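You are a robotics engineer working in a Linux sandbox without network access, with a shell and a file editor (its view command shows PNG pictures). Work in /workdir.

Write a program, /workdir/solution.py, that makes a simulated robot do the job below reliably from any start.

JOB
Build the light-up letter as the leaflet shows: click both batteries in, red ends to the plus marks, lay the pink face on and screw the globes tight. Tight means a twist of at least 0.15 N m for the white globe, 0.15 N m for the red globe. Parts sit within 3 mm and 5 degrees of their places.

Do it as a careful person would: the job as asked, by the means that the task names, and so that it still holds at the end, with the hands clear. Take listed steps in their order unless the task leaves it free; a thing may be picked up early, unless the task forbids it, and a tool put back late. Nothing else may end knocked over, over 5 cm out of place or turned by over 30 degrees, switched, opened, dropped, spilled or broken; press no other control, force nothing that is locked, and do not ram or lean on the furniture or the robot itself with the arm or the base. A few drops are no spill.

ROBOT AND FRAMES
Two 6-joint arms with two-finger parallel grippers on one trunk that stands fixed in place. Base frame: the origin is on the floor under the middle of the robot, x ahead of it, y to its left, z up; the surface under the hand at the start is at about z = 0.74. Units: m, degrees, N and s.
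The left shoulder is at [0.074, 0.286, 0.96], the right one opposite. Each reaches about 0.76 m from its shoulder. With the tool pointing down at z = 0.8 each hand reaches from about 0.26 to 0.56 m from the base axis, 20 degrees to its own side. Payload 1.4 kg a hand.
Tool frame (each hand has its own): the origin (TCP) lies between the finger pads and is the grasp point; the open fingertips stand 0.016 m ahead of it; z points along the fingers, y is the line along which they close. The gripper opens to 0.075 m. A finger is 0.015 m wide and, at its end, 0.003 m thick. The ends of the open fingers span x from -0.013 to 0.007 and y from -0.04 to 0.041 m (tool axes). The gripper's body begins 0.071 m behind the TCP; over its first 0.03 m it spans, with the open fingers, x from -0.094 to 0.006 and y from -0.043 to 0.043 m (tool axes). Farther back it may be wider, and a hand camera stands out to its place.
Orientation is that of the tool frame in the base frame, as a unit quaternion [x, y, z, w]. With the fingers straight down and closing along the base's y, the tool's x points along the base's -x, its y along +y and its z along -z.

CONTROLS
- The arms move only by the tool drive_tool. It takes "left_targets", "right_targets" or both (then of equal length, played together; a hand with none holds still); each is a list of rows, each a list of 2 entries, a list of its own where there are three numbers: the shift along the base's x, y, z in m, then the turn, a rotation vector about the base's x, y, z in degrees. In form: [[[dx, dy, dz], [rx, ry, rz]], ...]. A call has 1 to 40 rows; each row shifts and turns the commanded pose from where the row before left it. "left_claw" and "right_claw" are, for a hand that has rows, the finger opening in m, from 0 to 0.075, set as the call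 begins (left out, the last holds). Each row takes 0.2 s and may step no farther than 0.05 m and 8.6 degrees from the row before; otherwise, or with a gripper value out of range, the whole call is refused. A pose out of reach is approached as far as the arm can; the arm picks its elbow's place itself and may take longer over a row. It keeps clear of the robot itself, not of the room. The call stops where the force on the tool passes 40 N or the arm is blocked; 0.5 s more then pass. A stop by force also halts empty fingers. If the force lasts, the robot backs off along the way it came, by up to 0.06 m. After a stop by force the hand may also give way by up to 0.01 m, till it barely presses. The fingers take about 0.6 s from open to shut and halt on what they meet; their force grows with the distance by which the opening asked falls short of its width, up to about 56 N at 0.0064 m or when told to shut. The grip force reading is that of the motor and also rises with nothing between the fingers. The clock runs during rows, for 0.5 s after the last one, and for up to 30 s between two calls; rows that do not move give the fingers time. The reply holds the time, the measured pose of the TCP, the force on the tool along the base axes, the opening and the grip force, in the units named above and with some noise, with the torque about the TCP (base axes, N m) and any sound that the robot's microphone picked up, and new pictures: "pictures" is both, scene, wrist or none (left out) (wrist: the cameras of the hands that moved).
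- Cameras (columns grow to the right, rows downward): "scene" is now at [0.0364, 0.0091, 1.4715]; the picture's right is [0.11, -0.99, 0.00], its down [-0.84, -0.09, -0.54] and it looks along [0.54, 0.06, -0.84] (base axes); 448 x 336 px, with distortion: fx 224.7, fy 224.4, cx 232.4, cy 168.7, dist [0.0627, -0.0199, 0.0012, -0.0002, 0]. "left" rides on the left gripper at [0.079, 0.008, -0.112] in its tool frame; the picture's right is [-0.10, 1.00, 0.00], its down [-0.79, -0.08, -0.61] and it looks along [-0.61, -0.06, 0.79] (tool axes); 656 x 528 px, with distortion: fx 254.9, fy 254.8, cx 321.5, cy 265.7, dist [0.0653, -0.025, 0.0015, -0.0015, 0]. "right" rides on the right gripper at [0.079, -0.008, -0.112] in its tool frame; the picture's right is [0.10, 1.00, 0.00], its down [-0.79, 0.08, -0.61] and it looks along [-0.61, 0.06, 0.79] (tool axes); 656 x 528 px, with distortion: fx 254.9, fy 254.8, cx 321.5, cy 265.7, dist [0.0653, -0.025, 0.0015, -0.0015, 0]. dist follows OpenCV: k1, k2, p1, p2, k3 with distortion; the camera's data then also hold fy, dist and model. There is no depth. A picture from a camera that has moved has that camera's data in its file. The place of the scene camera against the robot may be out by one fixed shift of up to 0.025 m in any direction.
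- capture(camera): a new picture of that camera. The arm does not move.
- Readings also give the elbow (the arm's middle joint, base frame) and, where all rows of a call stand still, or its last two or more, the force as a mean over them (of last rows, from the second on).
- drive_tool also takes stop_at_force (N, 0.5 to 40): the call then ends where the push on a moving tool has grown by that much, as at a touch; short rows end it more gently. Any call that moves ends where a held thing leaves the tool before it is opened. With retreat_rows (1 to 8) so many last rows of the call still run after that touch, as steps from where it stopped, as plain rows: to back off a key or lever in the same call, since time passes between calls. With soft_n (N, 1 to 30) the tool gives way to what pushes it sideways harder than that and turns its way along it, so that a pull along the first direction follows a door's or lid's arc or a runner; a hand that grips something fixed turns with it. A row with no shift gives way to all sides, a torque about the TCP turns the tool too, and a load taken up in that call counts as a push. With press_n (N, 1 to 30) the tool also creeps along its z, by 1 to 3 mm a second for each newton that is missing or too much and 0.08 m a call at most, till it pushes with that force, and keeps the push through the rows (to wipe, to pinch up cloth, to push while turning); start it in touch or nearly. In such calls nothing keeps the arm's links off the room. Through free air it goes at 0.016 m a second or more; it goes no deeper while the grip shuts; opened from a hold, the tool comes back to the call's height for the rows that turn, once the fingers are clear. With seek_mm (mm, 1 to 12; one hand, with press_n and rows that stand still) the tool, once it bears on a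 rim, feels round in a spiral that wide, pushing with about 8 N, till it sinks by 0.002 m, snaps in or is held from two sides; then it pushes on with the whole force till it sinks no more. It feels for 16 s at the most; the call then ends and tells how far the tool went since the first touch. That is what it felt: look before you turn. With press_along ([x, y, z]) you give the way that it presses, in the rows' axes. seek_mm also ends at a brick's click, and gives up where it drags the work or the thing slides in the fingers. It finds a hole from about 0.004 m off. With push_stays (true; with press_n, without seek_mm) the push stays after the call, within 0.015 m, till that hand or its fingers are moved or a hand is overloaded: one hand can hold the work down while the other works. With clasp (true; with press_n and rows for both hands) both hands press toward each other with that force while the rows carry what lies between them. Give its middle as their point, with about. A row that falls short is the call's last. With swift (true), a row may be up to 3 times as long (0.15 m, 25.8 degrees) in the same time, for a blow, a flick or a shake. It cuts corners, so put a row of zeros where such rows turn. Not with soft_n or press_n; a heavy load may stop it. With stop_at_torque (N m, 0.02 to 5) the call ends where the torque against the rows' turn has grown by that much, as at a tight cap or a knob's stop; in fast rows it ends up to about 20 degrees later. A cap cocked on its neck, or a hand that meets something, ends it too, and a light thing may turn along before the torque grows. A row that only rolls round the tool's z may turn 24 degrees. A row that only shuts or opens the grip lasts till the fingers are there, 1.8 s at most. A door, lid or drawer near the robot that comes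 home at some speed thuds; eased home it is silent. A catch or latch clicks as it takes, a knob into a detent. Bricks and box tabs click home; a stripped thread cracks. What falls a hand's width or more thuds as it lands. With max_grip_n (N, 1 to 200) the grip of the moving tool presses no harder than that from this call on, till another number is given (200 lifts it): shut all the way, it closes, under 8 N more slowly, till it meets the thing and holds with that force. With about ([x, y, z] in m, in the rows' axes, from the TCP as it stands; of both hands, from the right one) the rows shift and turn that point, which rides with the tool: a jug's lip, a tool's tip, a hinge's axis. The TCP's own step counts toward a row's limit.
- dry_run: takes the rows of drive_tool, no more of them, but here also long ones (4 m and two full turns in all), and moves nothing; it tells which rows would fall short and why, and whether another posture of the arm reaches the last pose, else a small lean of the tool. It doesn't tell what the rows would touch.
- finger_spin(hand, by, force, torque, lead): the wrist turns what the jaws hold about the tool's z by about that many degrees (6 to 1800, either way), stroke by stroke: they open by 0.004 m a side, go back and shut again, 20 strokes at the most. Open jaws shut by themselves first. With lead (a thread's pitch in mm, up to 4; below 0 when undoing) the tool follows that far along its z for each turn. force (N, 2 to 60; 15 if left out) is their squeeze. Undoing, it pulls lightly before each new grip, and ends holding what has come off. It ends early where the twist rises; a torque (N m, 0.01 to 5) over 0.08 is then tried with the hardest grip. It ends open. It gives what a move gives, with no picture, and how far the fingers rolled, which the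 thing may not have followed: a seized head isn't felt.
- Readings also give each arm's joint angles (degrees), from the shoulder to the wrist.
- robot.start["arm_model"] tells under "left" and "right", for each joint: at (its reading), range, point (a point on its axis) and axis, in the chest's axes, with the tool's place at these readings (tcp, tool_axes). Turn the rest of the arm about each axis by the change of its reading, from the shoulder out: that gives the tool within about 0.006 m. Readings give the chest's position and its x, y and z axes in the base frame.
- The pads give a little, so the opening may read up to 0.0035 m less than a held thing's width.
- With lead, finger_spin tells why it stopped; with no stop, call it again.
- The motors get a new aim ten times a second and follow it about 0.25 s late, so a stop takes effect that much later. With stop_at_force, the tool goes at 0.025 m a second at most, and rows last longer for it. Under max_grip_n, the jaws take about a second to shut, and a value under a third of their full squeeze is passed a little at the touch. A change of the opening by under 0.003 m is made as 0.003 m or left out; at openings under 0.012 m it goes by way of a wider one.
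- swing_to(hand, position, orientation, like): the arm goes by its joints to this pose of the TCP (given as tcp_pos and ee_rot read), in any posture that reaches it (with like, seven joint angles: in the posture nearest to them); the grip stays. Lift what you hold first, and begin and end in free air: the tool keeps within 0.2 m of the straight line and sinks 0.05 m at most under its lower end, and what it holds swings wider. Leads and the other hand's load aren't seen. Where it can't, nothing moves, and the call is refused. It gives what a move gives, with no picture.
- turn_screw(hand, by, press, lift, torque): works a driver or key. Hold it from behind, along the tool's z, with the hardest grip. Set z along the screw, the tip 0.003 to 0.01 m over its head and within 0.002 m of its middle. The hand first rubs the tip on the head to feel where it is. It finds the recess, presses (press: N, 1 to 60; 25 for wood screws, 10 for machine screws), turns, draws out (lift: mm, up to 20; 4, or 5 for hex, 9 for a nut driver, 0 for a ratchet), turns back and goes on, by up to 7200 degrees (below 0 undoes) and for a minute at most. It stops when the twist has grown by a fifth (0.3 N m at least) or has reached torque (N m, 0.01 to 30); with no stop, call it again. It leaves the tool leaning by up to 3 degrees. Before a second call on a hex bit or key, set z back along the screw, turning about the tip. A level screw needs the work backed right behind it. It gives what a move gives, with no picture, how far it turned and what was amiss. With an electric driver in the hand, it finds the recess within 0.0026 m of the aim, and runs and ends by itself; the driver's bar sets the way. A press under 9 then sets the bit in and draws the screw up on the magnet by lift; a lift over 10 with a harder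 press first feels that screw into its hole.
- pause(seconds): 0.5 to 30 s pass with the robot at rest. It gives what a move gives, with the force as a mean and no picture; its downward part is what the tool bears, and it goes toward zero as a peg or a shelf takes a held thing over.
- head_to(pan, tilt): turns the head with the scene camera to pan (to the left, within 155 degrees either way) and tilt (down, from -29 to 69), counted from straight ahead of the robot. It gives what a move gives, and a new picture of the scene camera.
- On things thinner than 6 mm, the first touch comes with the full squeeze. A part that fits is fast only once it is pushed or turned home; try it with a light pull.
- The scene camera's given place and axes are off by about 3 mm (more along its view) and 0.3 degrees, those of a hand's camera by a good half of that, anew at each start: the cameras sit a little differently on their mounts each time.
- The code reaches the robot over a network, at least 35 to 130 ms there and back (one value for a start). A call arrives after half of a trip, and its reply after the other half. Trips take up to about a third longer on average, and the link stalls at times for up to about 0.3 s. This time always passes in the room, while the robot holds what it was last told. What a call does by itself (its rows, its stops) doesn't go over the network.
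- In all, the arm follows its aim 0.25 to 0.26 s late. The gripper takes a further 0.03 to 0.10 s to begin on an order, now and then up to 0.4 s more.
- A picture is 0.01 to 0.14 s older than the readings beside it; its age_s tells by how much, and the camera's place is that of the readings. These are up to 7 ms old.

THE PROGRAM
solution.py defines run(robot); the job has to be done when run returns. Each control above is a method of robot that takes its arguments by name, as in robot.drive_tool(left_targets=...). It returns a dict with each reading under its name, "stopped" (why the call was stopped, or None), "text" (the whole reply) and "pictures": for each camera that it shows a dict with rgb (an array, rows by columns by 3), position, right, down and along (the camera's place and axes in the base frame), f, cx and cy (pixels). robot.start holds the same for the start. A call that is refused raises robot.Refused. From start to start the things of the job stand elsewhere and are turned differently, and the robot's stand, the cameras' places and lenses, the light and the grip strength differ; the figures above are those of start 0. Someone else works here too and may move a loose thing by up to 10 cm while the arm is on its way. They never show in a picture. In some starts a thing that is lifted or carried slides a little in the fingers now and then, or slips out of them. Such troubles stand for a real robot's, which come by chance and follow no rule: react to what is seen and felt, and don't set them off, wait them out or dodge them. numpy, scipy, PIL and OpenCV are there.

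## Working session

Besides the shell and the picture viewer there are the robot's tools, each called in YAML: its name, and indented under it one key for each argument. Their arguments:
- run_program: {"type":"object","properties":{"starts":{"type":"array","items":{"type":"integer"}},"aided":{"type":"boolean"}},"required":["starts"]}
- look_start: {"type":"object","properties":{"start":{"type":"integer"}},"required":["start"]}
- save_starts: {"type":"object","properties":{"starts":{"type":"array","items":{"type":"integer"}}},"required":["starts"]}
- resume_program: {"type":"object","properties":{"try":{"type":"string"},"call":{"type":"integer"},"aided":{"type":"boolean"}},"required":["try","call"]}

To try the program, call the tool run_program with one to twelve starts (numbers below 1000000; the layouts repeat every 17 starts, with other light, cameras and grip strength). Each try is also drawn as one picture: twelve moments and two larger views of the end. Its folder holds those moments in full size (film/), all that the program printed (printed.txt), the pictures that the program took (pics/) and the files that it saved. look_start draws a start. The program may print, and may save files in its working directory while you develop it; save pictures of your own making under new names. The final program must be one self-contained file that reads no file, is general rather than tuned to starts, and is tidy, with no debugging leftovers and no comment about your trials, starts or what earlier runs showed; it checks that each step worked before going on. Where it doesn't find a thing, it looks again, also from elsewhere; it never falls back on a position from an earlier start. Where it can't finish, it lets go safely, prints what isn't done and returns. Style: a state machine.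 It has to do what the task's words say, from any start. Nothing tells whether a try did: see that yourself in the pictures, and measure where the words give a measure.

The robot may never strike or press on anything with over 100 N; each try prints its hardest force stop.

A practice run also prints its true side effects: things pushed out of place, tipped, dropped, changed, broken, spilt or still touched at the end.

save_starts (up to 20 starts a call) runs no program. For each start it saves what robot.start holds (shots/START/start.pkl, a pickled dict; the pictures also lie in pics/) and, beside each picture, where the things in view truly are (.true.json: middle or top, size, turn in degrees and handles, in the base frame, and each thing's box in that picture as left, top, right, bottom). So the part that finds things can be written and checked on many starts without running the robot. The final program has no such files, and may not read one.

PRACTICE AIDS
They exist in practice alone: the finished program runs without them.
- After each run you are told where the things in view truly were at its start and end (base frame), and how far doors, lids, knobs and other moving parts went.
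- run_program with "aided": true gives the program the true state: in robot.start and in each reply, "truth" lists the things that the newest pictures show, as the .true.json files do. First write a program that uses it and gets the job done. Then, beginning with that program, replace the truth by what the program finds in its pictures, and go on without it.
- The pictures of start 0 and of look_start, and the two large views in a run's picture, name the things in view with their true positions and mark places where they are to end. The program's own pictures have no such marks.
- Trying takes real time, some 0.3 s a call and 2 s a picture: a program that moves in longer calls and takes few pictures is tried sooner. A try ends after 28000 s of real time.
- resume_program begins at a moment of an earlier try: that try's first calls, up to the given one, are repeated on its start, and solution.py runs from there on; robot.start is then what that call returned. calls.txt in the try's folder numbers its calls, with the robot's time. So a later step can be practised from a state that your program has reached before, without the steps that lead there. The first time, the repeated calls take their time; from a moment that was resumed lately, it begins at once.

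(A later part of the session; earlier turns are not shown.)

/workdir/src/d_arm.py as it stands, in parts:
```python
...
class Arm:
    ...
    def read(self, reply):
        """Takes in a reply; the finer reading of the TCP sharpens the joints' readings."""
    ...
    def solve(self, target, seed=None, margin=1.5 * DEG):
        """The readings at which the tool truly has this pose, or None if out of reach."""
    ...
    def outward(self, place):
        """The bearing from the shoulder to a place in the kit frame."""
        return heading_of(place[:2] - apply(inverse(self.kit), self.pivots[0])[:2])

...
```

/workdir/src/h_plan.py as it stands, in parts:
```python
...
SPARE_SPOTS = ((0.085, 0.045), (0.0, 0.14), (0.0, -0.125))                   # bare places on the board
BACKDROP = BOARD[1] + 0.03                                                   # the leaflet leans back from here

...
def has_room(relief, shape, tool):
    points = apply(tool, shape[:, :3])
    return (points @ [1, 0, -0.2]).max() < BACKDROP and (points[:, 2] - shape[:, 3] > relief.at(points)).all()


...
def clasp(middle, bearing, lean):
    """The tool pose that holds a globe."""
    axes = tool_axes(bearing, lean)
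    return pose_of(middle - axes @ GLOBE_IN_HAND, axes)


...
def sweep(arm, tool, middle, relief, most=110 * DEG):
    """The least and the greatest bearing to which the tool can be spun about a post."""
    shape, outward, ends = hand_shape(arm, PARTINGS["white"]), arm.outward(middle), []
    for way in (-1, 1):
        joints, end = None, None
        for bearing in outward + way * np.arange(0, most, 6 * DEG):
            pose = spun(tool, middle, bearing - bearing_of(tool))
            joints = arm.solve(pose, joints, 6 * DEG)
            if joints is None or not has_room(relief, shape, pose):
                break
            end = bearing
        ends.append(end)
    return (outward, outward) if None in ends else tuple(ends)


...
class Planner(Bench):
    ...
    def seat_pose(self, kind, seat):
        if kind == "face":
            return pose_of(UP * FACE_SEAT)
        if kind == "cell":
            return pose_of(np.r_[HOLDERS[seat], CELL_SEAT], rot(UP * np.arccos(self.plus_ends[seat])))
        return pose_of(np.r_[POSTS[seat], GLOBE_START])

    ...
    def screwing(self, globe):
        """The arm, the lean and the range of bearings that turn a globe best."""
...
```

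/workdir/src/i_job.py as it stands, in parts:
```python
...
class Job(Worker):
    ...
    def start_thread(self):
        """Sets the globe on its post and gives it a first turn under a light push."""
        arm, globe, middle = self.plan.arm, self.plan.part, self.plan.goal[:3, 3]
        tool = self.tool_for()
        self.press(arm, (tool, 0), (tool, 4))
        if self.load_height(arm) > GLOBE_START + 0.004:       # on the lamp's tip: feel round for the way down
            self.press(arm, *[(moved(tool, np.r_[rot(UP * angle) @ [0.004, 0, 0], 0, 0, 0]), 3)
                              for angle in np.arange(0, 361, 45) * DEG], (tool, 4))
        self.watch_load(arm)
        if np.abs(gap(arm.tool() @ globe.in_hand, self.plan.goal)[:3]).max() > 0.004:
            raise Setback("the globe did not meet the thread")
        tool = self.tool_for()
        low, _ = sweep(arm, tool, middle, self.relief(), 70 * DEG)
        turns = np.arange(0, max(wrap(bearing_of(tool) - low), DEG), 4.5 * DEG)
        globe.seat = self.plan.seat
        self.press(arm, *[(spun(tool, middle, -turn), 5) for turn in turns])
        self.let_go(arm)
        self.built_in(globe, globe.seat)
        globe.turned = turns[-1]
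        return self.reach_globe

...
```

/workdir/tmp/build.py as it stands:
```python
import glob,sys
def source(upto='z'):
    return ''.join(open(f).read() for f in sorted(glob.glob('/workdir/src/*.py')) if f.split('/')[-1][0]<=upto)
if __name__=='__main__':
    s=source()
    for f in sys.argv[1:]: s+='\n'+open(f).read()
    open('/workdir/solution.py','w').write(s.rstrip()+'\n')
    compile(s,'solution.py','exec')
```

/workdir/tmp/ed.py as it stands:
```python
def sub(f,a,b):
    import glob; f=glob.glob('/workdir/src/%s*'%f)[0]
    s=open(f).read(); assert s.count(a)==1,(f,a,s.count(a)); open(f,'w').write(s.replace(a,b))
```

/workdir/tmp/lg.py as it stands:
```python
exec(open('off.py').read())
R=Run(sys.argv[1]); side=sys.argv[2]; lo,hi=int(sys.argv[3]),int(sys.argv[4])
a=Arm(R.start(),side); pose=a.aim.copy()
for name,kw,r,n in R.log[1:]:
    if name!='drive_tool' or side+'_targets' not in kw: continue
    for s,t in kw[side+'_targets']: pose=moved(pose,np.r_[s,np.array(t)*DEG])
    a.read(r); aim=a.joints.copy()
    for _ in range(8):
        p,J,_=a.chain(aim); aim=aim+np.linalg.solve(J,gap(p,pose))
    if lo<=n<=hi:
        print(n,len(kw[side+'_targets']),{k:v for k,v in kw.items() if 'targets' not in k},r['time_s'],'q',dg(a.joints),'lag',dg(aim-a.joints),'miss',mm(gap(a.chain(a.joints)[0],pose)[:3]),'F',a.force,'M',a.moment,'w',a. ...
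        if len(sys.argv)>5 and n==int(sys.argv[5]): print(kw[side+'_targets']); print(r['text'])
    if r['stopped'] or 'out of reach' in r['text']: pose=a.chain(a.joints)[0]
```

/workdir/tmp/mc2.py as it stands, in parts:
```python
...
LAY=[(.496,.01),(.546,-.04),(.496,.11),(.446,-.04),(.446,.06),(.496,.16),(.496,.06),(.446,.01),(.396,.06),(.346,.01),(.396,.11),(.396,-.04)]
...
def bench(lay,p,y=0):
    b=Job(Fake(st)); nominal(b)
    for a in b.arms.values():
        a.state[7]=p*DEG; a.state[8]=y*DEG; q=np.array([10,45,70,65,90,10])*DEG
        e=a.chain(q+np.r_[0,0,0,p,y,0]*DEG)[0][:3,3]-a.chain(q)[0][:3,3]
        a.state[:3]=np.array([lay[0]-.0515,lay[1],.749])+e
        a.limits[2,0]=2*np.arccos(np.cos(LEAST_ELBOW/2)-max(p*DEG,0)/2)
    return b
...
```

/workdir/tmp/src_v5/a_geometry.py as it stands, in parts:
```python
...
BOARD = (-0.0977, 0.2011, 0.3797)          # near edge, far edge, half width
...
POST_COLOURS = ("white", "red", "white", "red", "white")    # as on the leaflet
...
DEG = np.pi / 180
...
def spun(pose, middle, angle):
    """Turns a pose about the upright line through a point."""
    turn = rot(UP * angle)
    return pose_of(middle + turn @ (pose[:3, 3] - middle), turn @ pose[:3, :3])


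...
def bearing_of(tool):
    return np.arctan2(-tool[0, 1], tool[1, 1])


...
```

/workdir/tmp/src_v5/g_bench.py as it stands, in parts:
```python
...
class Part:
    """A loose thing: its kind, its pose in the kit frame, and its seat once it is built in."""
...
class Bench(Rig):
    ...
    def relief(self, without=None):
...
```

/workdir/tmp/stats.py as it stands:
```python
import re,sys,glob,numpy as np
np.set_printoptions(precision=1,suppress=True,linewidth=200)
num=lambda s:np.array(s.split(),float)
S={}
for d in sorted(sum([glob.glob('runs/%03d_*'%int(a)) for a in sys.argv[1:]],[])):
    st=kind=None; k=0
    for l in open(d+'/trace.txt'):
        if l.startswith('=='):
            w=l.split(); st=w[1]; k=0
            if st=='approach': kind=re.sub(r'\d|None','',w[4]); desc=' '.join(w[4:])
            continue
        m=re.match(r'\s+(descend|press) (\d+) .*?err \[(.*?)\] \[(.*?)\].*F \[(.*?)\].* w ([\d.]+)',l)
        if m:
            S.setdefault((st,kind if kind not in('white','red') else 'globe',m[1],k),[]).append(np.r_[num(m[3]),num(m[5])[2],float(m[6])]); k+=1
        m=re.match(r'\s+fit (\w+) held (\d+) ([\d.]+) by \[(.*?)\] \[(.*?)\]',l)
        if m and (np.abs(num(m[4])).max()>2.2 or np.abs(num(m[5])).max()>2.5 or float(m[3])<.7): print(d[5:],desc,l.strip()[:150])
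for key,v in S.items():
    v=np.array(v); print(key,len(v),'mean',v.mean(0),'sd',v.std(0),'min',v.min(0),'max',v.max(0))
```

```bash
cd /workdir/tmp; grep -n -B14 -A22 "does not come up" ../runs/037_start133/trace.txt | cut -c1-190; python3 lg.py 37_133 left 42 50 | cut -c1-220
```

```text
42-== choose 35 t=65.5 
43-== make_plan 35 t=65.5 
44-== approach 35 t=65.5 cell1 left lean 10 b 0 cost 1.7
45-   look 38 L 275 0.95 [0.1 -0.1 0.2] [0.2 -0.1 0.1]
46-     fit cell  74 0.97 by [-0.1 0.0 0.2] [-0.0 0.5 -0.7] at [-33.5 -165.8 12.2] [-0.0 1.0 -0.3] true [-32.5 -165.0 11.0] yaw 0.0 tilt 0
47-     fit white  12 0.33 by [-1.0 -4.8 0.0] [0.0 0.0 0.0] at [-46.0 -382.8 21.0]  true [67.5 -235.0 21.0] yaw -90.0 tilt 0
48-== pick 38 t=69.6 
49-    settle 40 (2) err [-0.6 0.3 -2.1] [0.1 0.1 0.1]  F [-0.7  0.7 -0.5] Mz -0.01 w 33.9 g 0 
50-   look 41 L 189 0.97 [-0.2 -0.7 -0.3] [0.0 0.0 -0.1]
51-     fit cell  87 0.97 by [0.7 -0.2 -1.1] [-0.0 -0.8 0.1] at [-32.8 -166.0 11.1] [-0.0 0.2 -0.2] true [-32.5 -165.0 11.0] yaw 0.0 tilt 0
52-    descend 43 (2) err [-1.4 1.4 -3.1] [0.1 0.2 -0.1]  F [ 1.3 -1.7 -0.7] Mz -0.02 w 33.9 g 0 
53-    work_fingers 44 (1) tcp [-37.2 -166.1 20.6] b -0  F [-1.59  1.72  0.  ] Mz -0.02 w 13.7 g 59 
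54-    lift 45 (1) tcp [-37.6 -164.9 21.6] b -0 load [-33.3 -164.9 12.1] F [ 0.1 -0.8 -8.3] Mz 0.02 w 13.7 g 59 trail 17.0
55-    work_fingers 47 (1) tcp [-37.4 -164.7 20.0] b -0 load [-33.1 -164.7 10.5] F [ 0.98 -1.43 -0.22] Mz -0.01 w 23.7 g 0 
56:!!  Setback('the battery does not come up')
57-== recover 47 t=83.4 
58-    work_fingers 48 (1) tcp [-37.9 -164.6 20.0] b -0  F [-1.12  0.87  0.25] Mz 0.0 w 35.7 g 0 
59-    lift 49 (1) tcp [-38.2 -164.2 58.6] b -0  F [ 1.   0.7 -1.1] Mz 0.0 w 35.7 g 0 trail 1.5
60-   look 51 L 265 0.97 [-0.3 -0.2 -0.2] [0.0 0.0 0.1]
61-     fit cell  74 0.97 by [-0.4 -0.6 0.0] [-0.0 -0.4 -0.0] at [-32.7 -166.1 10.8] [0.2 0.0 -0.1] true [-32.5 -166.0 11.0] yaw 0.0 tilt 0
62-     fit white  23 0.57 by [18.3 -1.6 0.5] [0.0 0.0 0.0] at [195.3 -160.6 21.5]  true [137.5 -271.0 21.0] yaw -90.0 tilt 0
63-== choose 51 t=88.7 
64-== make_plan 51 t=88.7 
65-== approach 51 t=88.7 cell1 left lean 20 b -0 cost 2.3
66-   look 53 L 281 0.97 [0.7 0.1 -0.3] [0.0 0.0 0.1]
67-     fit cell  88 0.98 by [0.2 -0.1 0.2] [0.0 0.4 -0.1] at [-32.5 -166.2 11.0] [0.2 0.5 -0.1] true [-32.5 -166.0 11.0] yaw 0.0 tilt 0
68-== pick 53 t=91.3 
69-    settle 54 (1) err [-0.3 0.0 -0.5] [0.1 0.2 0.0]  F [ 0.9 -2.   0.6] Mz 0.0 w 35.7 g 0 
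70-   look 55 L 207 0.94 [0.1 -0.1 -0.3] [0.0 0.0 -0.1]
71-     fit cell  85 0.94 by [-0.0 -0.1 0.1] [0.0 -0.6 0.2] at [-32.5 -166.3 11.1] [0.2 -0.2 0.1] true [-32.5 -166.0 11.0] yaw 0.0 tilt 0
72-    descend 57 (2) err [-0.1 -0.5 2.3] [-0.2 -0.0 -0.2]  F [-1.8  2.1 -0.4] Mz 0.02 w 35.7 g 0 
73-    work_fingers 58 (1) tcp [-35.5 -166.9 26.5] b 0  F [ 0.27 -0.14 -0.01] Mz 0.01 w 12.9 g 59 
74-    lift 59 (1) tcp [-34.8 -165.8 43.2] b 0 load [-31.8 -165.8 27.8] F [ 2.9 -4.3 -1.7] Mz 0.03 w 12.9 g 59 trail 1.3
75-== carry 59 t=100.8 
76-   look 62 L 177 0.98 [-0.3 -0.2 -0.6] [0.0 0.1 -0.1]
77-     fit cell held 47 0.98 by [-0.3 0.1 -0.1] [-0.0 0.0 0.0] at [41.4 -50.6 73.9] [0.5 -9.4 0.0] true [40.5 -51.0 75.0] yaw 0.0 tilt 10
78-    settle 65 (3) err [-0.0 0.8 0.9] [-0.0 0.3 0.0] load [42.9 -51.2 39.7] F [-2.4  1.3 -1.8] Mz 0.07 w 12.9 g 59 
42 6 {} 78.3 q [45.6 62.  55.3 53.5 98.6 43.8] lag [ 0.  -0.3  0.7 -0.6  0.3  0.1] miss [ 0.1  0.8 -1. ] F [ 1.82 -1.75  0.16] M [0.01 0.02 0.  ] w 0.0339 
43 1 {} 79.1 q [45.6 62.  56.8 52.1 98.7 43.8] lag [ 0.  -0.3  0.1 -0.1  0.4  0.2] miss [ 1.4 -0.5  2.1] F [ 1.3 -1.7 -0.7] M [ 0.02  0.05 -0.02] w 0.0339 
44 1 {'max_grip_n': 200, 'left_claw': 0.0} 80.1 q [45.7 62.  56.8 52.  98.6 43.9] lag [-0.1 -0.3  0.1  0.   0.5  0.1] miss [1.8 1.  2.1] F [-1.59  1.72  0.  ] M [-0.26 -0.03 -0.02] w 0.0137 
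45 4 {} 81.4 q [45.6 62.1 56.4 52.7 98.5 43.9] lag [ 0.1 -1.8 -1.5  2.5  0.1  0. ] miss [ 1.3 -2.3 21.4] F [ 0.1 -0.8 -8.3] M [-0.1  -0.16  0.02] w 0.0137 
46 2 {} 82.4 q [45.6 62.4 56.1 52.6 98.6 44. ] lag [ 0.  -0.3  0.2  0.2 -0.1 -0.1] miss [-0.8  0.2  1.7] F [ 0.9 -1.2  0.2] M [-0.06 -0.12  0.04] w 0.0137 
47 1 {'max_grip_n': 200, 'left_claw': 0.024} 83.4 q [45.6 62.2 56.6 52.4 98.6 44. ] lag [ 0.  -0.1 -0.3  0.3 -0.1 -0.1] miss [-0.  -0.5  2. ] F [ 0.98 -1.43 -0.22] M [-0.01 -0.01 -0.01] w 0.0237 
48 1 {'max_grip_n': 200, 'left_claw': 0.035699999999999996} 84.3 q [45.6 62.2 56.6 52.5 98.6 44. ] lag [-0.  -0.1 -0.3  0.2 -0.1 -0.1] miss [ 0.5 -0.7  2. ] F [-1.12  0.87  0.25] M [-0.02  0.01  0.  ] w 0.0357 
49 9 {} 86.7 q [45.6 59.3 53.2 58.8 98.6 43.9] lag [ 0.  -0.2 -0.9  0.8 -0.   0.1] miss [ 1.1 -1.4  5.9] F [ 1.   0.7 -1.1] M [ 0.01 -0.06  0.  ] w 0.0357 
50 3 {} 87.9 q [45.5 58.5 47.7 65.6 98.6 43.9] lag [ 0.1 -0.5 -0.3  0.2 -0.   0. ] miss [ 0.4 -1.8  5.5] F [-0.9  1.1 -1.5] M [-0.05 -0.05  0.  ] w 0.0357 
```

```bash
cd /workdir; python3 tmp/stats.py 35 36 37 | cut -c1-230 | tail -22; grep -l "does not come up" runs/03*/trace.txt
```

```text
037_start138 red1 right lean 30 b 22 cost 2.0 fit red held 11 0.33 by [-0.2 -0.3 0.5] [0.0 0.0 0.0] at [79.1 -52.0 74.6]  true [81.5 -50.0 80.0] yaw -52.0 tilt 0
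037_start138 red1 right lean 30 b 22 cost 2.0 fit red held 23 0.74 by [0.2 0.3 2.7] [0.0 0.0 0.0] at [79.4 -52.6 61.0]  true [80.5 -52.0 62.0] yaw -52.0 tilt 0
037_start138 red1 right lean 30 b 22 cost 2.0 fit red held 9 0.27 by [-0.1 -0.2 -0.2] [0.0 0.0 0.0] at [79.1 -53.0 55.0]  true [80.5 -52.0 62.0] yaw -52.0 tilt 0
037_start140 face0 left lean 20 b -0 cost 1.4 fit face held 169 0.85 by [0.0 0.1 -4.1] [-0.4 -0.2 -0.1] at [-1.3 2.0 50.1] [0.0 0.1 -0.0] true [-2.0 2.0 50.0] yaw 0.0 tilt 0
037_start141 red1 right lean 20 b 17 cost 1.0 fit red held 23 0.74 by [0.1 0.2 3.0] [0.0 0.0 0.0] at [79.7 -51.7 61.0]  true [80.5 -52.0 62.0] yaw -51.0 tilt 0
037_start141 red1 right lean 20 b 17 cost 1.0 fit red held 13 0.38 by [-0.1 -0.1 0.4] [0.0 0.0 0.0] at [79.5 -51.9 55.5]  true [80.5 -52.0 62.0] yaw -51.0 tilt 0
037_start143 red1 right lean 38 b 27 cost 2.7 fit red held 23 0.74 by [0.0 0.2 2.9] [0.0 0.0 0.0] at [79.6 -52.3 61.0]  true [80.5 -52.0 62.0] yaw -57.0 tilt 0
037_start143 red1 right lean 38 b 27 cost 2.7 fit red held 10 0.28 by [-0.1 -0.1 -0.5] [0.0 0.0 0.0] at [79.5 -52.6 54.6]  true [80.5 -52.0 62.0] yaw -57.0 tilt 0
037_start143 red3 right lean 30 b 20 cost 2.0 fit red held 23 0.74 by [-0.0 -0.0 2.9] [0.0 0.0 0.0] at [-53.0 1.8 75.3]  true [-53.5 -1.0 76.0] yaw -32.0 tilt 1
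037_start143 red3 right lean 30 b 20 cost 2.0 fit red held 9 0.24 by [0.0 -0.1 -1.1] [0.0 0.0 0.0] at [-52.9 1.7 68.2]  true [-53.5 -1.0 76.0] yaw -32.0 tilt 1
037_start143 red3 right lean 30 b 20 cost 2.0 fit red held 21 0.66 by [0.0 -0.1 0.0] [0.0 0.0 0.0] at [-51.4 0.8 61.0]  true [-51.5 -1.0 61.0] yaw -32.0 tilt 0
037_start143 red3 right lean 30 b 20 cost 2.0 fit red held 21 0.66 by [0.0 -0.1 0.0] [0.0 0.0 0.0] at [-51.5 0.8 61.0]  true [-51.5 -1.0 61.0] yaw -32.0 tilt 0
037_start143 red3 right lean 30 b 20 cost 2.0 fit red held 21 0.66 by [0.0 -0.1 3.0] [0.0 0.0 0.0] at [-51.4 0.9 61.0]  true [-51.5 -1.0 61.0] yaw -32.0 tilt 0
037_start143 red3 right lean 30 b 20 cost 2.0 fit red held 11 0.29 by [-0.1 0.2 -2.0] [0.0 0.0 0.0] at [-51.5 1.2 53.0]  true [-51.5 -1.0 61.0] yaw -32.0 tilt 0
('pick', 'cell', 'descend', 0) 25 mean [-0.5  0.2 -0.6  0.7 34.1] sd [0.9 0.8 1.4 0.9 0.4] min [-1.9 -1.1 -3.8 -1.9 33.5] max [ 1.4  1.9  2.5  2.3 35.7]
('click_in', 'cell', 'press', 0) 24 mean [-0.3 -0.4 -4.6  8.7 13. ] sd [1.3 1.1 0.8 0.9 0.1] min [-2.9 -2.1 -5.9  6.9 12.8] max [ 2.   1.4 -2.6 10.5 13.2]
('pick', 'face', 'descend', 0) 12 mean [-0.8 -0.1 -0.9  0.8 74.9] sd [0.6 0.6 0.9 0.7 0.2] min [-1.9 -1.1 -2.4 -0.5 74.6] max [ 0.3  0.7  0.8  1.9 75.1]
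('lay_on', 'face', 'press', 0) 12 mean [-0.8 -0.2  2.1  3.6 53.3] sd [0.6 0.7 1.4 0.5 0.1] min [-1.8 -1.2 -1.6  2.7 53. ] max [ 0.   1.5  4.2  4.6 53.4]
('pick', 'globe', 'descend', 0) 60 mean [-0.8 -0.2 -1.   0.6 55. ] sd [0.9 0.6 1.  0.7 0.3] min [-2.6 -1.8 -3.  -1.2 54.4] max [ 1.7  1.4  0.9  2.4 55.5]
('start_thread', 'globe', 'press', 0) 60 mean [-0.8 -0.6 -1.5  3.4 32.2] sd [0.6 1.  0.9 1.3 0.2] min [-2.1 -3.1 -3.7  1.  31.6] max [ 0.6  1.5  0.6  8.  32.5]
('start_thread', 'globe', 'press', 1) 60 mean [-0.6  0.2 -2.3  3.7 32.2] sd [1.8 1.3 2.  1.1 0.2] min [ -7.7  -5.  -11.8   0.9  31.6] max [ 2.3  2.5 -0.   6.4 32.5]
('reach_globe', 'globe', 'descend', 0) 19 mean [-0.4  0.2 -0.6  0.4 46.1] sd [0.9 0.3 1.2 0.8 0.3] min [-2.7 -0.3 -2.9 -1.1 45.5] max [ 0.9  0.7  2.1  2.  46.5]
runs/033_start116/trace.txt
runs/037_start133/trace.txt
```

```bash
cd /workdir; cp -r src tmp/src_v6; cat > tmp/e1.py <<'E'
exec(open('/workdir/tmp/ed.py').read())
sub('h_','''    for way in (-1, 1):
        joints, end = None, None
        for bearing in outward + way * np.arange(0, most, 6 * DEG):
            pose = spun(tool, middle, bearing - bearing_of(tool))
            joints = arm.solve(pose, joints, 6 * DEG)
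            if joints is None or not has_room(relief, shape, pose):
                break
            end = bearing
''','''    for way in (-1, 1):
        joints, end, least = None, None, 0
        for bearing in outward + way * np.arange(0, most, 6 * DEG):
            pose = spun(tool, middle, bearing - bearing_of(tool))
            joints = arm.solve(pose, joints, 6 * DEG)
            if joints is None or joints[2] < least or not has_room(relief, shape, pose):
                break
            end, least = bearing, least or min(SUPPLE_ELBOW, joints[2] - 6 * DEG)
''')
sub('h_','''BACKDROP = BOARD''','''SUPPLE_ELBOW = 40 * DEG                                                      # a straighter one tugs as it moves
BACKDROP = BOARD''')
sub('i_','self.relief(), 70 * DEG)','self.relief(), 28 * DEG)')
E
python3 tmp/e1.py; cd tmp; cp -r ../src src_new; time python3 mc2.py 0,1,2,3,5,6,9,11 0; rm -r src_new
```

```text
0.0 (0.496, 0.01) c0r/30 c1r/10 f0l/20 w0r/38>r45:96 w2r/10>r0:180 w4r/20>l0:180 r1r/20>r30:144 r3r/10>r0:180
0.0 (0.546, -0.04) c0r/30 c1r/20 f0l/38 w0r/38>r45:72 w2r/10>r10:180 w4r/20>r30:144 r1r/30>r38:132 r3r/10>r0:180
0.0 (0.496, 0.11) c0l/30 c1l/10 f0l/10 w0l/38>l45:108 w2r/20>l0:180 w4l/30>l0:180 r1r/30>l20:144 r3r/20>l0:180
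0.0 (0.446, -0.04) c0r/10 c1r/10 f0l/20 w0r/20>r30:132 w2r/10>r0:180 w4r/10>r0:180 r1r/10>r0:180 r3r/10>r0:180
0.0 (0.496, 0.16) c0l/20 c1l/10 f0l/10 w0l/30>l45:120 w2r/30>l0:180 w4l/20>l0:180 r1r/38>l10:180 r3r/30>l0:180
0.0 (0.496, 0.06) c0l/30 c1r/20 f0l/10 w0l/38>l45:84 w2r/10>r10:180 w4r/30>l0:180 r1r/30>r45:132 r3r/10>r10:180
0.0 (0.346, 0.01) c0r/-0 c1r/-0 f0l/10 w0r/10>r10:180 w2r/10>r0:174 w4r/10>r10:180 r1r/10>r0:180 r3r/10>r0:120
0.0 (0.396, -0.04) c0r/10 c1r/10 f0l/10 w0r/10>r10:180 w2r/10>r0:180 w4r/10>r0:180 r1r/10>r0:180 r3r/10>r0:168
real	0m23.583s
user	0m23.660s
sys	0m0.039s
```

```bash
cd /workdir/tmp; cat > t62.py <<'E'
exec(open('mc2.py').read().split("if __name__")[0])
for sup in (0,34,40):
  SUPPLE_ELBOW=sup*DEG+1e-6
  for i in (1,0,6,2,5,3):
    b=bench(LAY[i],0); b.parts=[]; 
    f=Part('face',b.seat_pose('face',0)); f.seat=0; b.parts.append(f); out=[]
    for k in (0,2,4,1,3):
        g=Part(POST_COLOURS[k],b.seat_pose(POST_COLOURS[k],k)); g.seat=k; b.parts.append(g)
        if k>1: continue
        b.arm=None
        a,l,lo,hi=b.screwing(g); m=g.pose[:3,3]
        out.append('p%d %s lean %.0f sweep %.0f elbow %.0f/%.0f/%.0f'%(k,a.side[0],l/DEG,(hi-lo)/DEG,*[a.solve(clasp(m,x,l))[2]/DEG for x in (lo,a.outward(m),hi)]))
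    print(sup,LAY[i],'   '.join(out))
E
python3 t62.py
```

```text
0 (0.546, -0.04) p0 r lean 45 sweep 84 elbow 31/61/31   p1 r lean 30 sweep 132 elbow 27/68/28
0 (0.496, 0.01) p0 r lean 45 sweep 108 elbow 34/74/34   p1 r lean 20 sweep 144 elbow 33/57/33
0 (0.496, 0.06) p0 l lean 45 sweep 96 elbow 31/67/31   p1 l lean 30 sweep 132 elbow 36/71/36
0 (0.496, 0.11) p0 l lean 45 sweep 108 elbow 41/77/41   p1 l lean 20 sweep 168 elbow 31/61/31
0 (0.496, 0.16) p0 l lean 38 sweep 120 elbow 30/73/30   p1 l lean 10 sweep 180 elbow 48/47/48
0 (0.446, -0.04) p0 r lean 30 sweep 156 elbow 28/76/28   p1 r lean 0 sweep 180 elbow 69/45/69
34 (0.546, -0.04) p0 r lean 45 sweep 72 elbow 42/61/42   p1 r lean 30 sweep 120 elbow 39/68/39
34 (0.496, 0.01) p0 r lean 45 sweep 96 elbow 46/74/46   p1 r lean 30 sweep 156 elbow 35/78/35
34 (0.496, 0.06) p0 l lean 45 sweep 84 elbow 44/67/44   p1 l lean 30 sweep 132 elbow 36/71/36
34 (0.496, 0.11) p0 l lean 45 sweep 108 elbow 41/77/41   p1 l lean 20 sweep 156 elbow 36/61/36
34 (0.496, 0.16) p0 l lean 45 sweep 120 elbow 44/84/44   p1 l lean 10 sweep 180 elbow 48/47/48
34 (0.446, -0.04) p0 r lean 30 sweep 144 elbow 39/76/39   p1 r lean 0 sweep 180 elbow 69/45/69
40 (0.546, -0.04) p0 r lean 45 sweep 72 elbow 42/61/42   p1 r lean 38 sweep 132 elbow 41/82/41
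40 (0.496, 0.01) p0 r lean 45 sweep 96 elbow 46/74/46   p1 r lean 30 sweep 144 elbow 44/78/44
40 (0.496, 0.06) p0 l lean 45 sweep 84 elbow 44/67/44   p1 l lean 30 sweep 120 elbow 44/71/44
40 (0.496, 0.11) p0 l lean 45 sweep 108 elbow 41/77/41   p1 l lean 20 sweep 144 elbow 41/61/41
40 (0.496, 0.16) p0 l lean 45 sweep 120 elbow 44/84/44   p1 l lean 10 sweep 180 elbow 48/47/48
40 (0.446, -0.04) p0 r lean 30 sweep 132 elbow 47/76/47   p1 r lean 0 sweep 180 elbow 69/45/69
```

```bash
cd /workdir; python3 tmp/build.py tmp/dev.py
```

```text
(no output)
```

run_program:
  starts: [133,150,151,152,153,154,155,156,157,158,161,164]

```text
start 133: the program ran to its end; ended at 853 s after 383 calls; force stops 0; side effects: none; picture: runs/039_start133/film.png
truly, at the start (base frame, m): marquee letter face middle [0.496, 0.365, 0.763], turned 0.0 degrees; battery middle [0.412, -0.055, 0.76], turned 0.0 degrees; battery middle [0.412, -0.11, 0.76], turned 0.0 degrees; white globe middle [0.512, -0.055, 0.768], turned -90.0 degrees; red globe middle [0.512, -0.195, 0.768], turned -90.0 degrees; white globe middle [0.512, -0.125, 0.768], turned -90.0 degrees; red globe middle [0.582, -0.09, 0.768], turned -90.0 degrees; white globe middle [0.582, -0.16, 0.768], turned -90.0 degrees; marquee letter shell middle [0.496, 0.11, 0.773], turned 0.0 degrees; marquee letter work board middle [0.497, 0.11, 0.75], turned -90.0 degrees
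truly, at the end (base frame, m): marquee letter face middle [0.495, 0.11, 0.779], turned 1.0 degrees; white globe middle [0.605, 0.059, 0.803], turned -84.0 degrees; red globe middle [0.392, 0.108, 0.803], turned -48.0 degrees; white globe middle [0.445, 0.057, 0.803], turned -66.0 degrees; red globe middle [0.525, 0.058, 0.803], turned -71.0 degrees; white globe middle [0.444, 0.161, 0.803], turned -59.0 degrees; marquee letter work board middle [0.496, 0.11, 0.75], turned -90.0 degrees; marquee letter shell middle [0.496, 0.11, 0.773], turned 1.0 degrees
Done.
calls 383 pictures 60 time 853.0

start 150: the program ran to its end; ended at 894 s after 387 calls; force stops 0; side effects: none; picture: runs/039_start150/film.png
truly, at the start (base frame, m): marquee letter face middle [0.496, 0.365, 0.763], turned 0.0 degrees; battery middle [0.412, -0.055, 0.76], turned 0.0 degrees; battery middle [0.412, -0.11, 0.76], turned 0.0 degrees; white globe middle [0.512, -0.055, 0.768], turned -90.0 degrees; red globe middle [0.512, -0.195, 0.768], turned -90.0 degrees; white globe middle [0.512, -0.125, 0.768], turned -90.0 degrees; red globe middle [0.582, -0.09, 0.768], turned -90.0 degrees; white globe middle [0.582, -0.16, 0.768], turned -90.0 degrees; marquee letter shell middle [0.496, 0.11, 0.773], turned 0.0 degrees; marquee letter work board middle [0.497, 0.11, 0.75], turned -90.0 degrees
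truly, at the end (base frame, m): marquee letter face middle [0.495, 0.11, 0.779], turned 0.0 degrees; white globe middle [0.604, 0.059, 0.803], turned -85.0 degrees; red globe middle [0.392, 0.11, 0.803], turned -51.0 degrees; white globe middle [0.444, 0.058, 0.803], turned -62.0 degrees; red globe middle [0.524, 0.059, 0.803], turned -86.0 degrees; white globe middle [0.444, 0.162, 0.803], turned -59.0 degrees; marquee letter work board middle [0.496, 0.11, 0.75], turned -90.0 degrees; marquee letter shell middle [0.495, 0.11, 0.773], turned 0.0 degrees
Done.
calls 387 pictures 59 time 894.1

start 151: the program ran to its end; ended at 846 s after 379 calls; force stops 0; side effects: none; picture: runs/039_start151/film.png
truly, at the start (base frame, m): marquee letter face middle [0.496, 0.415, 0.763], turned 0.0 degrees; battery middle [0.412, -0.005, 0.76], turned 0.0 degrees; battery middle [0.412, -0.06, 0.76], turned 0.0 degrees; white globe middle [0.512, -0.005, 0.768], turned -90.0 degrees; red globe middle [0.512, -0.145, 0.768], turned -90.0 degrees; white globe middle [0.512, -0.075, 0.768], turned -90.0 degrees; red globe middle [0.582, -0.04, 0.768], turned -90.0 degrees; white globe middle [0.582, -0.11, 0.768], turned -90.0 degrees; marquee letter shell middle [0.496, 0.16, 0.773], turned 0.0 degrees; marquee letter work board middle [0.497, 0.16, 0.75], turned -90.0 degrees
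truly, at the end (base frame, m): marquee letter face middle [0.496, 0.16, 0.779], turned 1.0 degrees; white globe middle [0.444, 0.211, 0.803], turned -66.0 degrees; red globe middle [0.392, 0.159, 0.803], turned -49.0 degrees; white globe middle [0.605, 0.109, 0.803], turned -63.0 degrees; red globe middle [0.525, 0.108, 0.803], turned -78.0 degrees; white globe middle [0.445, 0.107, 0.803], turned -59.0 degrees; marquee letter work board middle [0.497, 0.16, 0.75], turned -90.0 degrees; marquee letter shell middle [0.495, 0.16, 0.773], turned 1.0 degrees
Done.
calls 379 pictures 59 time 845.5

start 152: the program ran to its end; ended at 778 s after 345 calls; force stops 0; side effects: none; picture: runs/039_start152/film.png
truly, at the start (base frame, m): marquee letter face middle [0.396, 0.215, 0.763], turned 0.0 degrees; battery middle [0.312, -0.205, 0.76], turned 0.0 degrees; battery middle [0.312, -0.26, 0.76], turned 0.0 degrees; white globe middle [0.412, -0.205, 0.768], turned -90.0 degrees; red globe middle [0.412, -0.345, 0.768], turned -90.0 degrees; white globe middle [0.412, -0.275, 0.768], turned -90.0 degrees; red globe middle [0.482, -0.24, 0.768], turned -90.0 degrees; white globe middle [0.482, -0.31, 0.768], turned -90.0 degrees; marquee letter shell middle [0.396, -0.04, 0.773], turned 0.0 degrees; marquee letter work board middle [0.397, -0.04, 0.75], turned -90.0 degrees
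truly, at the end (base frame, m): marquee letter face middle [0.397, -0.04, 0.779], turned 0.0 degrees; white globe middle [0.346, -0.092, 0.803], turned -64.0 degrees; red globe middle [0.294, -0.04, 0.803], turned -29.0 degrees; white globe middle [0.345, 0.012, 0.803], turned -45.0 degrees; red globe middle [0.426, -0.092, 0.803], turned -70.0 degrees; white globe middle [0.506, -0.091, 0.803], turned -61.0 degrees; lanyard peg middle [0.38, 0.677, 0.772], turned -90.0 degrees; lanyard peg middle [0.43, 0.677, 0.772], turned -90.0 degrees; drying block middle [0.405, 0.702, 0.748], turned -90.0 degrees; marquee letter shell middle [0.397, -0.04, 0.773], turned 0.0 degrees; marquee letter work board middle [0.397, -0.04, 0.75], turned -90.0 degrees
Done.
calls 345 pictures 52 time 778.1

start 153: the program ran to its end; ended at 861 s after 390 calls; force stops 0; side effects: none; picture: runs/039_start153/film.png
truly, at the start (base frame, m): marquee letter face middle [0.496, 0.265, 0.763], turned 0.0 degrees; battery middle [0.412, -0.155, 0.76], turned 0.0 degrees; battery middle [0.412, -0.21, 0.76], turned 0.0 degrees; white globe middle [0.512, -0.155, 0.768], turned -90.0 degrees; red globe middle [0.512, -0.295, 0.768], turned -90.0 degrees; white globe middle [0.512, -0.225, 0.768], turned -90.0 degrees; red globe middle [0.582, -0.19, 0.768], turned -90.0 degrees; white globe middle [0.582, -0.26, 0.768], turned -90.0 degrees; marquee letter shell middle [0.496, 0.01, 0.773], turned 0.0 degrees; marquee letter work board middle [0.497, 0.01, 0.75], turned -90.0 degrees
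truly, at the end (base frame, m): marquee letter face middle [0.495, 0.01, 0.779], turned 1.0 degrees; white globe middle [0.445, -0.043, 0.803], turned -65.0 degrees; red globe middle [0.392, 0.008, 0.803], turned -41.0 degrees; white globe middle [0.605, -0.041, 0.803], turned -84.0 degrees; red globe middle [0.525, -0.042, 0.803], turned -70.0 degrees; white globe middle [0.444, 0.061, 0.803], turned -53.0 degrees; lanyard peg middle [0.48, 0.727, 0.772], turned -90.0 degrees
Setback: the arm was stopped: stopped in row 4 (left hand): the held thing left the tool; the commanded pose is now the measured one
Done.
calls 390 pictures 59 time 860.5

start 154: the program ran to its end; ended at 850 s after 405 calls; force stops 0; side effects: none; picture: runs/039_start154/film.png
truly, at the start (base frame, m): marquee letter face middle [0.546, 0.215, 0.763], turned 0.0 degrees; battery middle [0.462, -0.205, 0.76], turned 0.0 degrees; battery middle [0.462, -0.26, 0.76], turned 0.0 degrees; white globe middle [0.562, -0.205, 0.768], turned -90.0 degrees; red globe middle [0.562, -0.345, 0.768], turned -90.0 degrees; white globe middle [0.562, -0.275, 0.768], turned -90.0 degrees; red globe middle [0.632, -0.24, 0.768], turned -90.0 degrees; white globe middle [0.632, -0.31, 0.768], turned -90.0 degrees; marquee letter shell middle [0.546, -0.04, 0.773], turned 0.0 degrees; marquee letter work board middle [0.547, -0.04, 0.75], turned -90.0 degrees
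truly, at the end (base frame, m): marquee letter face middle [0.546, -0.041, 0.779], turned 0.0 degrees; white globe middle [0.494, 0.011, 0.803], turned -60.0 degrees; red globe middle [0.443, -0.042, 0.803], turned -43.0 degrees; white globe middle [0.495, -0.093, 0.803], turned -65.0 degrees; red globe middle [0.575, -0.092, 0.803], turned -72.0 degrees; white globe middle [0.655, -0.091, 0.803], turned -65.0 degrees; marquee letter shell middle [0.546, -0.041, 0.773], turned 1.0 degrees
Done.
calls 405 pictures 60 time 850.3

start 155: the program ran to its end; ended at 899 s after 393 calls; force stops 0; side effects: none; picture: runs/039_start155/film.png
truly, at the start (base frame, m): marquee letter face middle [0.496, 0.365, 0.763], turned 0.0 degrees; battery middle [0.412, -0.055, 0.76], turned 0.0 degrees; battery middle [0.412, -0.11, 0.76], turned 0.0 degrees; white globe middle [0.512, -0.055, 0.768], turned -90.0 degrees; red globe middle [0.512, -0.195, 0.768], turned -90.0 degrees; white globe middle [0.512, -0.125, 0.768], turned -90.0 degrees; red globe middle [0.582, -0.09, 0.768], turned -90.0 degrees; white globe middle [0.582, -0.16, 0.768], turned -90.0 degrees; marquee letter shell middle [0.496, 0.11, 0.773], turned 0.0 degrees; marquee letter work board middle [0.497, 0.11, 0.75], turned -90.0 degrees
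truly, at the end (base frame, m): marquee letter face middle [0.495, 0.11, 0.779], turned 0.0 degrees; white globe middle [0.444, 0.162, 0.803], turned -79.0 degrees; red globe middle [0.392, 0.11, 0.803], turned -50.0 degrees; white globe middle [0.604, 0.059, 0.803], turned -66.0 degrees; red globe middle [0.524, 0.059, 0.803], turned -73.0 degrees; white globe middle [0.444, 0.058, 0.803], turned -53.0 degrees; marquee letter work board middle [0.496, 0.11, 0.75], turned -90.0 degrees; marquee letter shell middle [0.495, 0.11, 0.773], turned 0.0 degrees
Done.
calls 393 pictures 59 time 899.0

start 156: the program ran to its end; ended at 747 s after 337 calls; force stops 0; side effects: none; picture: runs/039_start156/film.png
truly, at the start (base frame, m): marquee letter face middle [0.446, 0.215, 0.763], turned 0.0 degrees; battery middle [0.362, -0.205, 0.76], turned 0.0 degrees; battery middle [0.362, -0.26, 0.76], turned 0.0 degrees; white globe middle [0.462, -0.205, 0.768], turned -90.0 degrees; red globe middle [0.462, -0.345, 0.768], turned -90.0 degrees; white globe middle [0.462, -0.275, 0.768], turned -90.0 degrees; red globe middle [0.532, -0.24, 0.768], turned -90.0 degrees; white globe middle [0.532, -0.31, 0.768], turned -90.0 degrees; marquee letter shell middle [0.446, -0.04, 0.773], turned 0.0 degrees; marquee letter work board middle [0.447, -0.04, 0.75], turned -90.0 degrees
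truly, at the end (base frame, m): marquee letter face middle [0.445, -0.041, 0.779], turned 1.0 degrees; white globe middle [0.395, -0.094, 0.803], turned -67.0 degrees; red globe middle [0.342, -0.043, 0.803], turned -38.0 degrees; white globe middle [0.393, 0.01, 0.803], turned -47.0 degrees; red globe middle [0.475, -0.092, 0.803], turned -74.0 degrees; white globe middle [0.555, -0.091, 0.803], turned -64.0 degrees; lanyard peg middle [0.43, 0.677, 0.772], turned -90.0 degrees; lanyard peg middle [0.48, 0.677, 0.772], turned -90.0 degrees; drying block middle [0.455, 0.702, 0.748], turned -90.0 degrees; marquee letter shell middle [0.445, -0.041, 0.773], turned 1.0 degrees; marquee letter work board middle [0.446, -0.04, 0.75], turned -90.0 degrees
Done.
calls 337 pictures 53 time 746.7

start 157: the program ran to its end; ended at 845 s after 379 calls; force stops 0; side effects: none; picture: runs/039_start157/film.png
truly, at the start (base frame, m): marquee letter face middle [0.496, 0.265, 0.763], turned 0.0 degrees; battery middle [0.412, -0.155, 0.76], turned 0.0 degrees; battery middle [0.412, -0.21, 0.76], turned 0.0 degrees; white globe middle [0.512, -0.155, 0.768], turned -90.0 degrees; red globe middle [0.512, -0.295, 0.768], turned -90.0 degrees; white globe middle [0.512, -0.225, 0.768], turned -90.0 degrees; red globe middle [0.582, -0.19, 0.768], turned -90.0 degrees; white globe middle [0.582, -0.26, 0.768], turned -90.0 degrees; marquee letter shell middle [0.496, 0.01, 0.773], turned 0.0 degrees; marquee letter work board middle [0.497, 0.01, 0.75], turned -90.0 degrees
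truly, at the end (base frame, m): marquee letter face middle [0.497, 0.009, 0.779], turned 1.0 degrees; white globe middle [0.606, -0.041, 0.803], turned -85.0 degrees; red globe middle [0.393, 0.008, 0.803], turned -48.0 degrees; white globe middle [0.446, -0.043, 0.803], turned -65.0 degrees; red globe middle [0.526, -0.042, 0.803], turned -69.0 degrees; white globe middle [0.445, 0.061, 0.803], turned -48.0 degrees; lanyard peg middle [0.48, 0.727, 0.772], turned -90.0 degrees; lanyard peg middle [0.53, 0.727, 0.772], turned -90.0 degrees
Done.
calls 379 pictures 54 time 844.5

start 158: the program ran to its end; ended at 775 s after 354 calls; force stops 0; side effects: none; picture: runs/039_start158/film.png
truly, at the start (base frame, m): marquee letter face middle [0.446, 0.315, 0.763], turned 0.0 degrees; battery middle [0.362, -0.105, 0.76], turned 0.0 degrees; battery middle [0.362, -0.16, 0.76], turned 0.0 degrees; white globe middle [0.462, -0.105, 0.768], turned -90.0 degrees; red globe middle [0.462, -0.245, 0.768], turned -90.0 degrees; white globe middle [0.462, -0.175, 0.768], turned -90.0 degrees; red globe middle [0.532, -0.14, 0.768], turned -90.0 degrees; white globe middle [0.532, -0.21, 0.768], turned -90.0 degrees; marquee letter shell middle [0.446, 0.06, 0.773], turned 0.0 degrees; marquee letter work board middle [0.447, 0.06, 0.75], turned -90.0 degrees
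truly, at the end (base frame, m): marquee letter face middle [0.447, 0.059, 0.779], turned 0.0 degrees; white globe middle [0.396, 0.008, 0.803], turned -71.0 degrees; red globe middle [0.476, 0.008, 0.803], turned -100.0 degrees; white globe middle [0.395, 0.112, 0.803], turned -54.0 degrees; red globe middle [0.343, 0.059, 0.803], turned -54.0 degrees; white globe middle [0.556, 0.009, 0.803], turned -71.0 degrees; marquee letter work board middle [0.447, 0.06, 0.75], turned -90.0 degrees; marquee letter shell middle [0.446, 0.06, 0.773], turned 0.0 degrees; lanyard peg middle [0.43, 0.777, 0.772], turned -90.0 degrees; lanyard peg middle [0.48, 0.777, 0.772], turned -90.0 degrees
Done.
calls 354 pictures 54 time 774.9

start 161: the program ran to its end; ended at 858 s after 389 calls; force stops 0; side effects: none; picture: runs/039_start161/film.png
truly, at the start (base frame, m): marquee letter face middle [0.496, 0.315, 0.763], turned 0.0 degrees; battery middle [0.412, -0.105, 0.76], turned 0.0 degrees; battery middle [0.412, -0.16, 0.76], turned 0.0 degrees; white globe middle [0.512, -0.105, 0.768], turned -90.0 degrees; red globe middle [0.512, -0.245, 0.768], turned -90.0 degrees; white globe middle [0.512, -0.175, 0.768], turned -90.0 degrees; red globe middle [0.582, -0.14, 0.768], turned -90.0 degrees; white globe middle [0.582, -0.21, 0.768], turned -90.0 degrees; marquee letter shell middle [0.496, 0.06, 0.773], turned 0.0 degrees; marquee letter work board middle [0.497, 0.06, 0.75], turned -90.0 degrees
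truly, at the end (base frame, m): marquee letter face middle [0.496, 0.06, 0.779], turned 1.0 degrees; white globe middle [0.605, 0.009, 0.803], turned -86.0 degrees; red globe middle [0.393, 0.059, 0.803], turned -47.0 degrees; white globe middle [0.445, 0.007, 0.803], turned -60.0 degrees; red globe middle [0.525, 0.008, 0.803], turned -82.0 degrees; white globe middle [0.444, 0.111, 0.803], turned -51.0 degrees; marquee letter work board middle [0.496, 0.06, 0.75], turned -90.0 degrees; marquee letter shell middle [0.496, 0.06, 0.773], turned 1.0 degrees; lanyard peg middle [0.48, 0.777, 0.772], turned -90.0 degrees
Done.
calls 389 pictures 53 time 858.2

start 164: the program ran to its end; ended at 729 s after 346 calls; force stops 0; side effects: none; picture: runs/039_start164/film.png
truly, at the start (base frame, m): marquee letter face middle [0.346, 0.265, 0.763], turned 0.0 degrees; battery middle [0.262, -0.155, 0.76], turned 0.0 degrees; battery middle [0.262, -0.21, 0.76], turned 0.0 degrees; white globe middle [0.362, -0.155, 0.768], turned -90.0 degrees; red globe middle [0.362, -0.295, 0.768], turned -90.0 degrees; white globe middle [0.362, -0.225, 0.768], turned -90.0 degrees; red globe middle [0.432, -0.19, 0.768], turned -90.0 degrees; white globe middle [0.432, -0.26, 0.768], turned -90.0 degrees; marquee letter shell middle [0.346, 0.01, 0.773], turned 0.0 degrees; marquee letter work board middle [0.347, 0.01, 0.75], turned -90.0 degrees; marquee letter leaflet middle [0.679, 0.08, 0.873], turned -80.0 degrees
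truly, at the end (base frame, m): marquee letter face middle [0.345, 0.01, 0.779], turned 1.0 degrees; white globe middle [0.295, -0.042, 0.803], turned -63.0 degrees; red globe middle [0.242, 0.009, 0.803], turned -40.0 degrees; white globe middle [0.455, -0.041, 0.803], turned -67.0 degrees; red globe middle [0.375, -0.042, 0.803], turned -62.0 degrees; white globe middle [0.294, 0.062, 0.803], turned -35.0 degrees; lanyard peg middle [0.33, 0.727, 0.772], turned -90.0 degrees; drying block middle [0.355, 0.752, 0.748], turned -90.0 degrees; marquee letter shell middle [0.346, 0.01, 0.773], turned 1.0 degrees
Done.
calls 346 pictures 51 time 729.2
```

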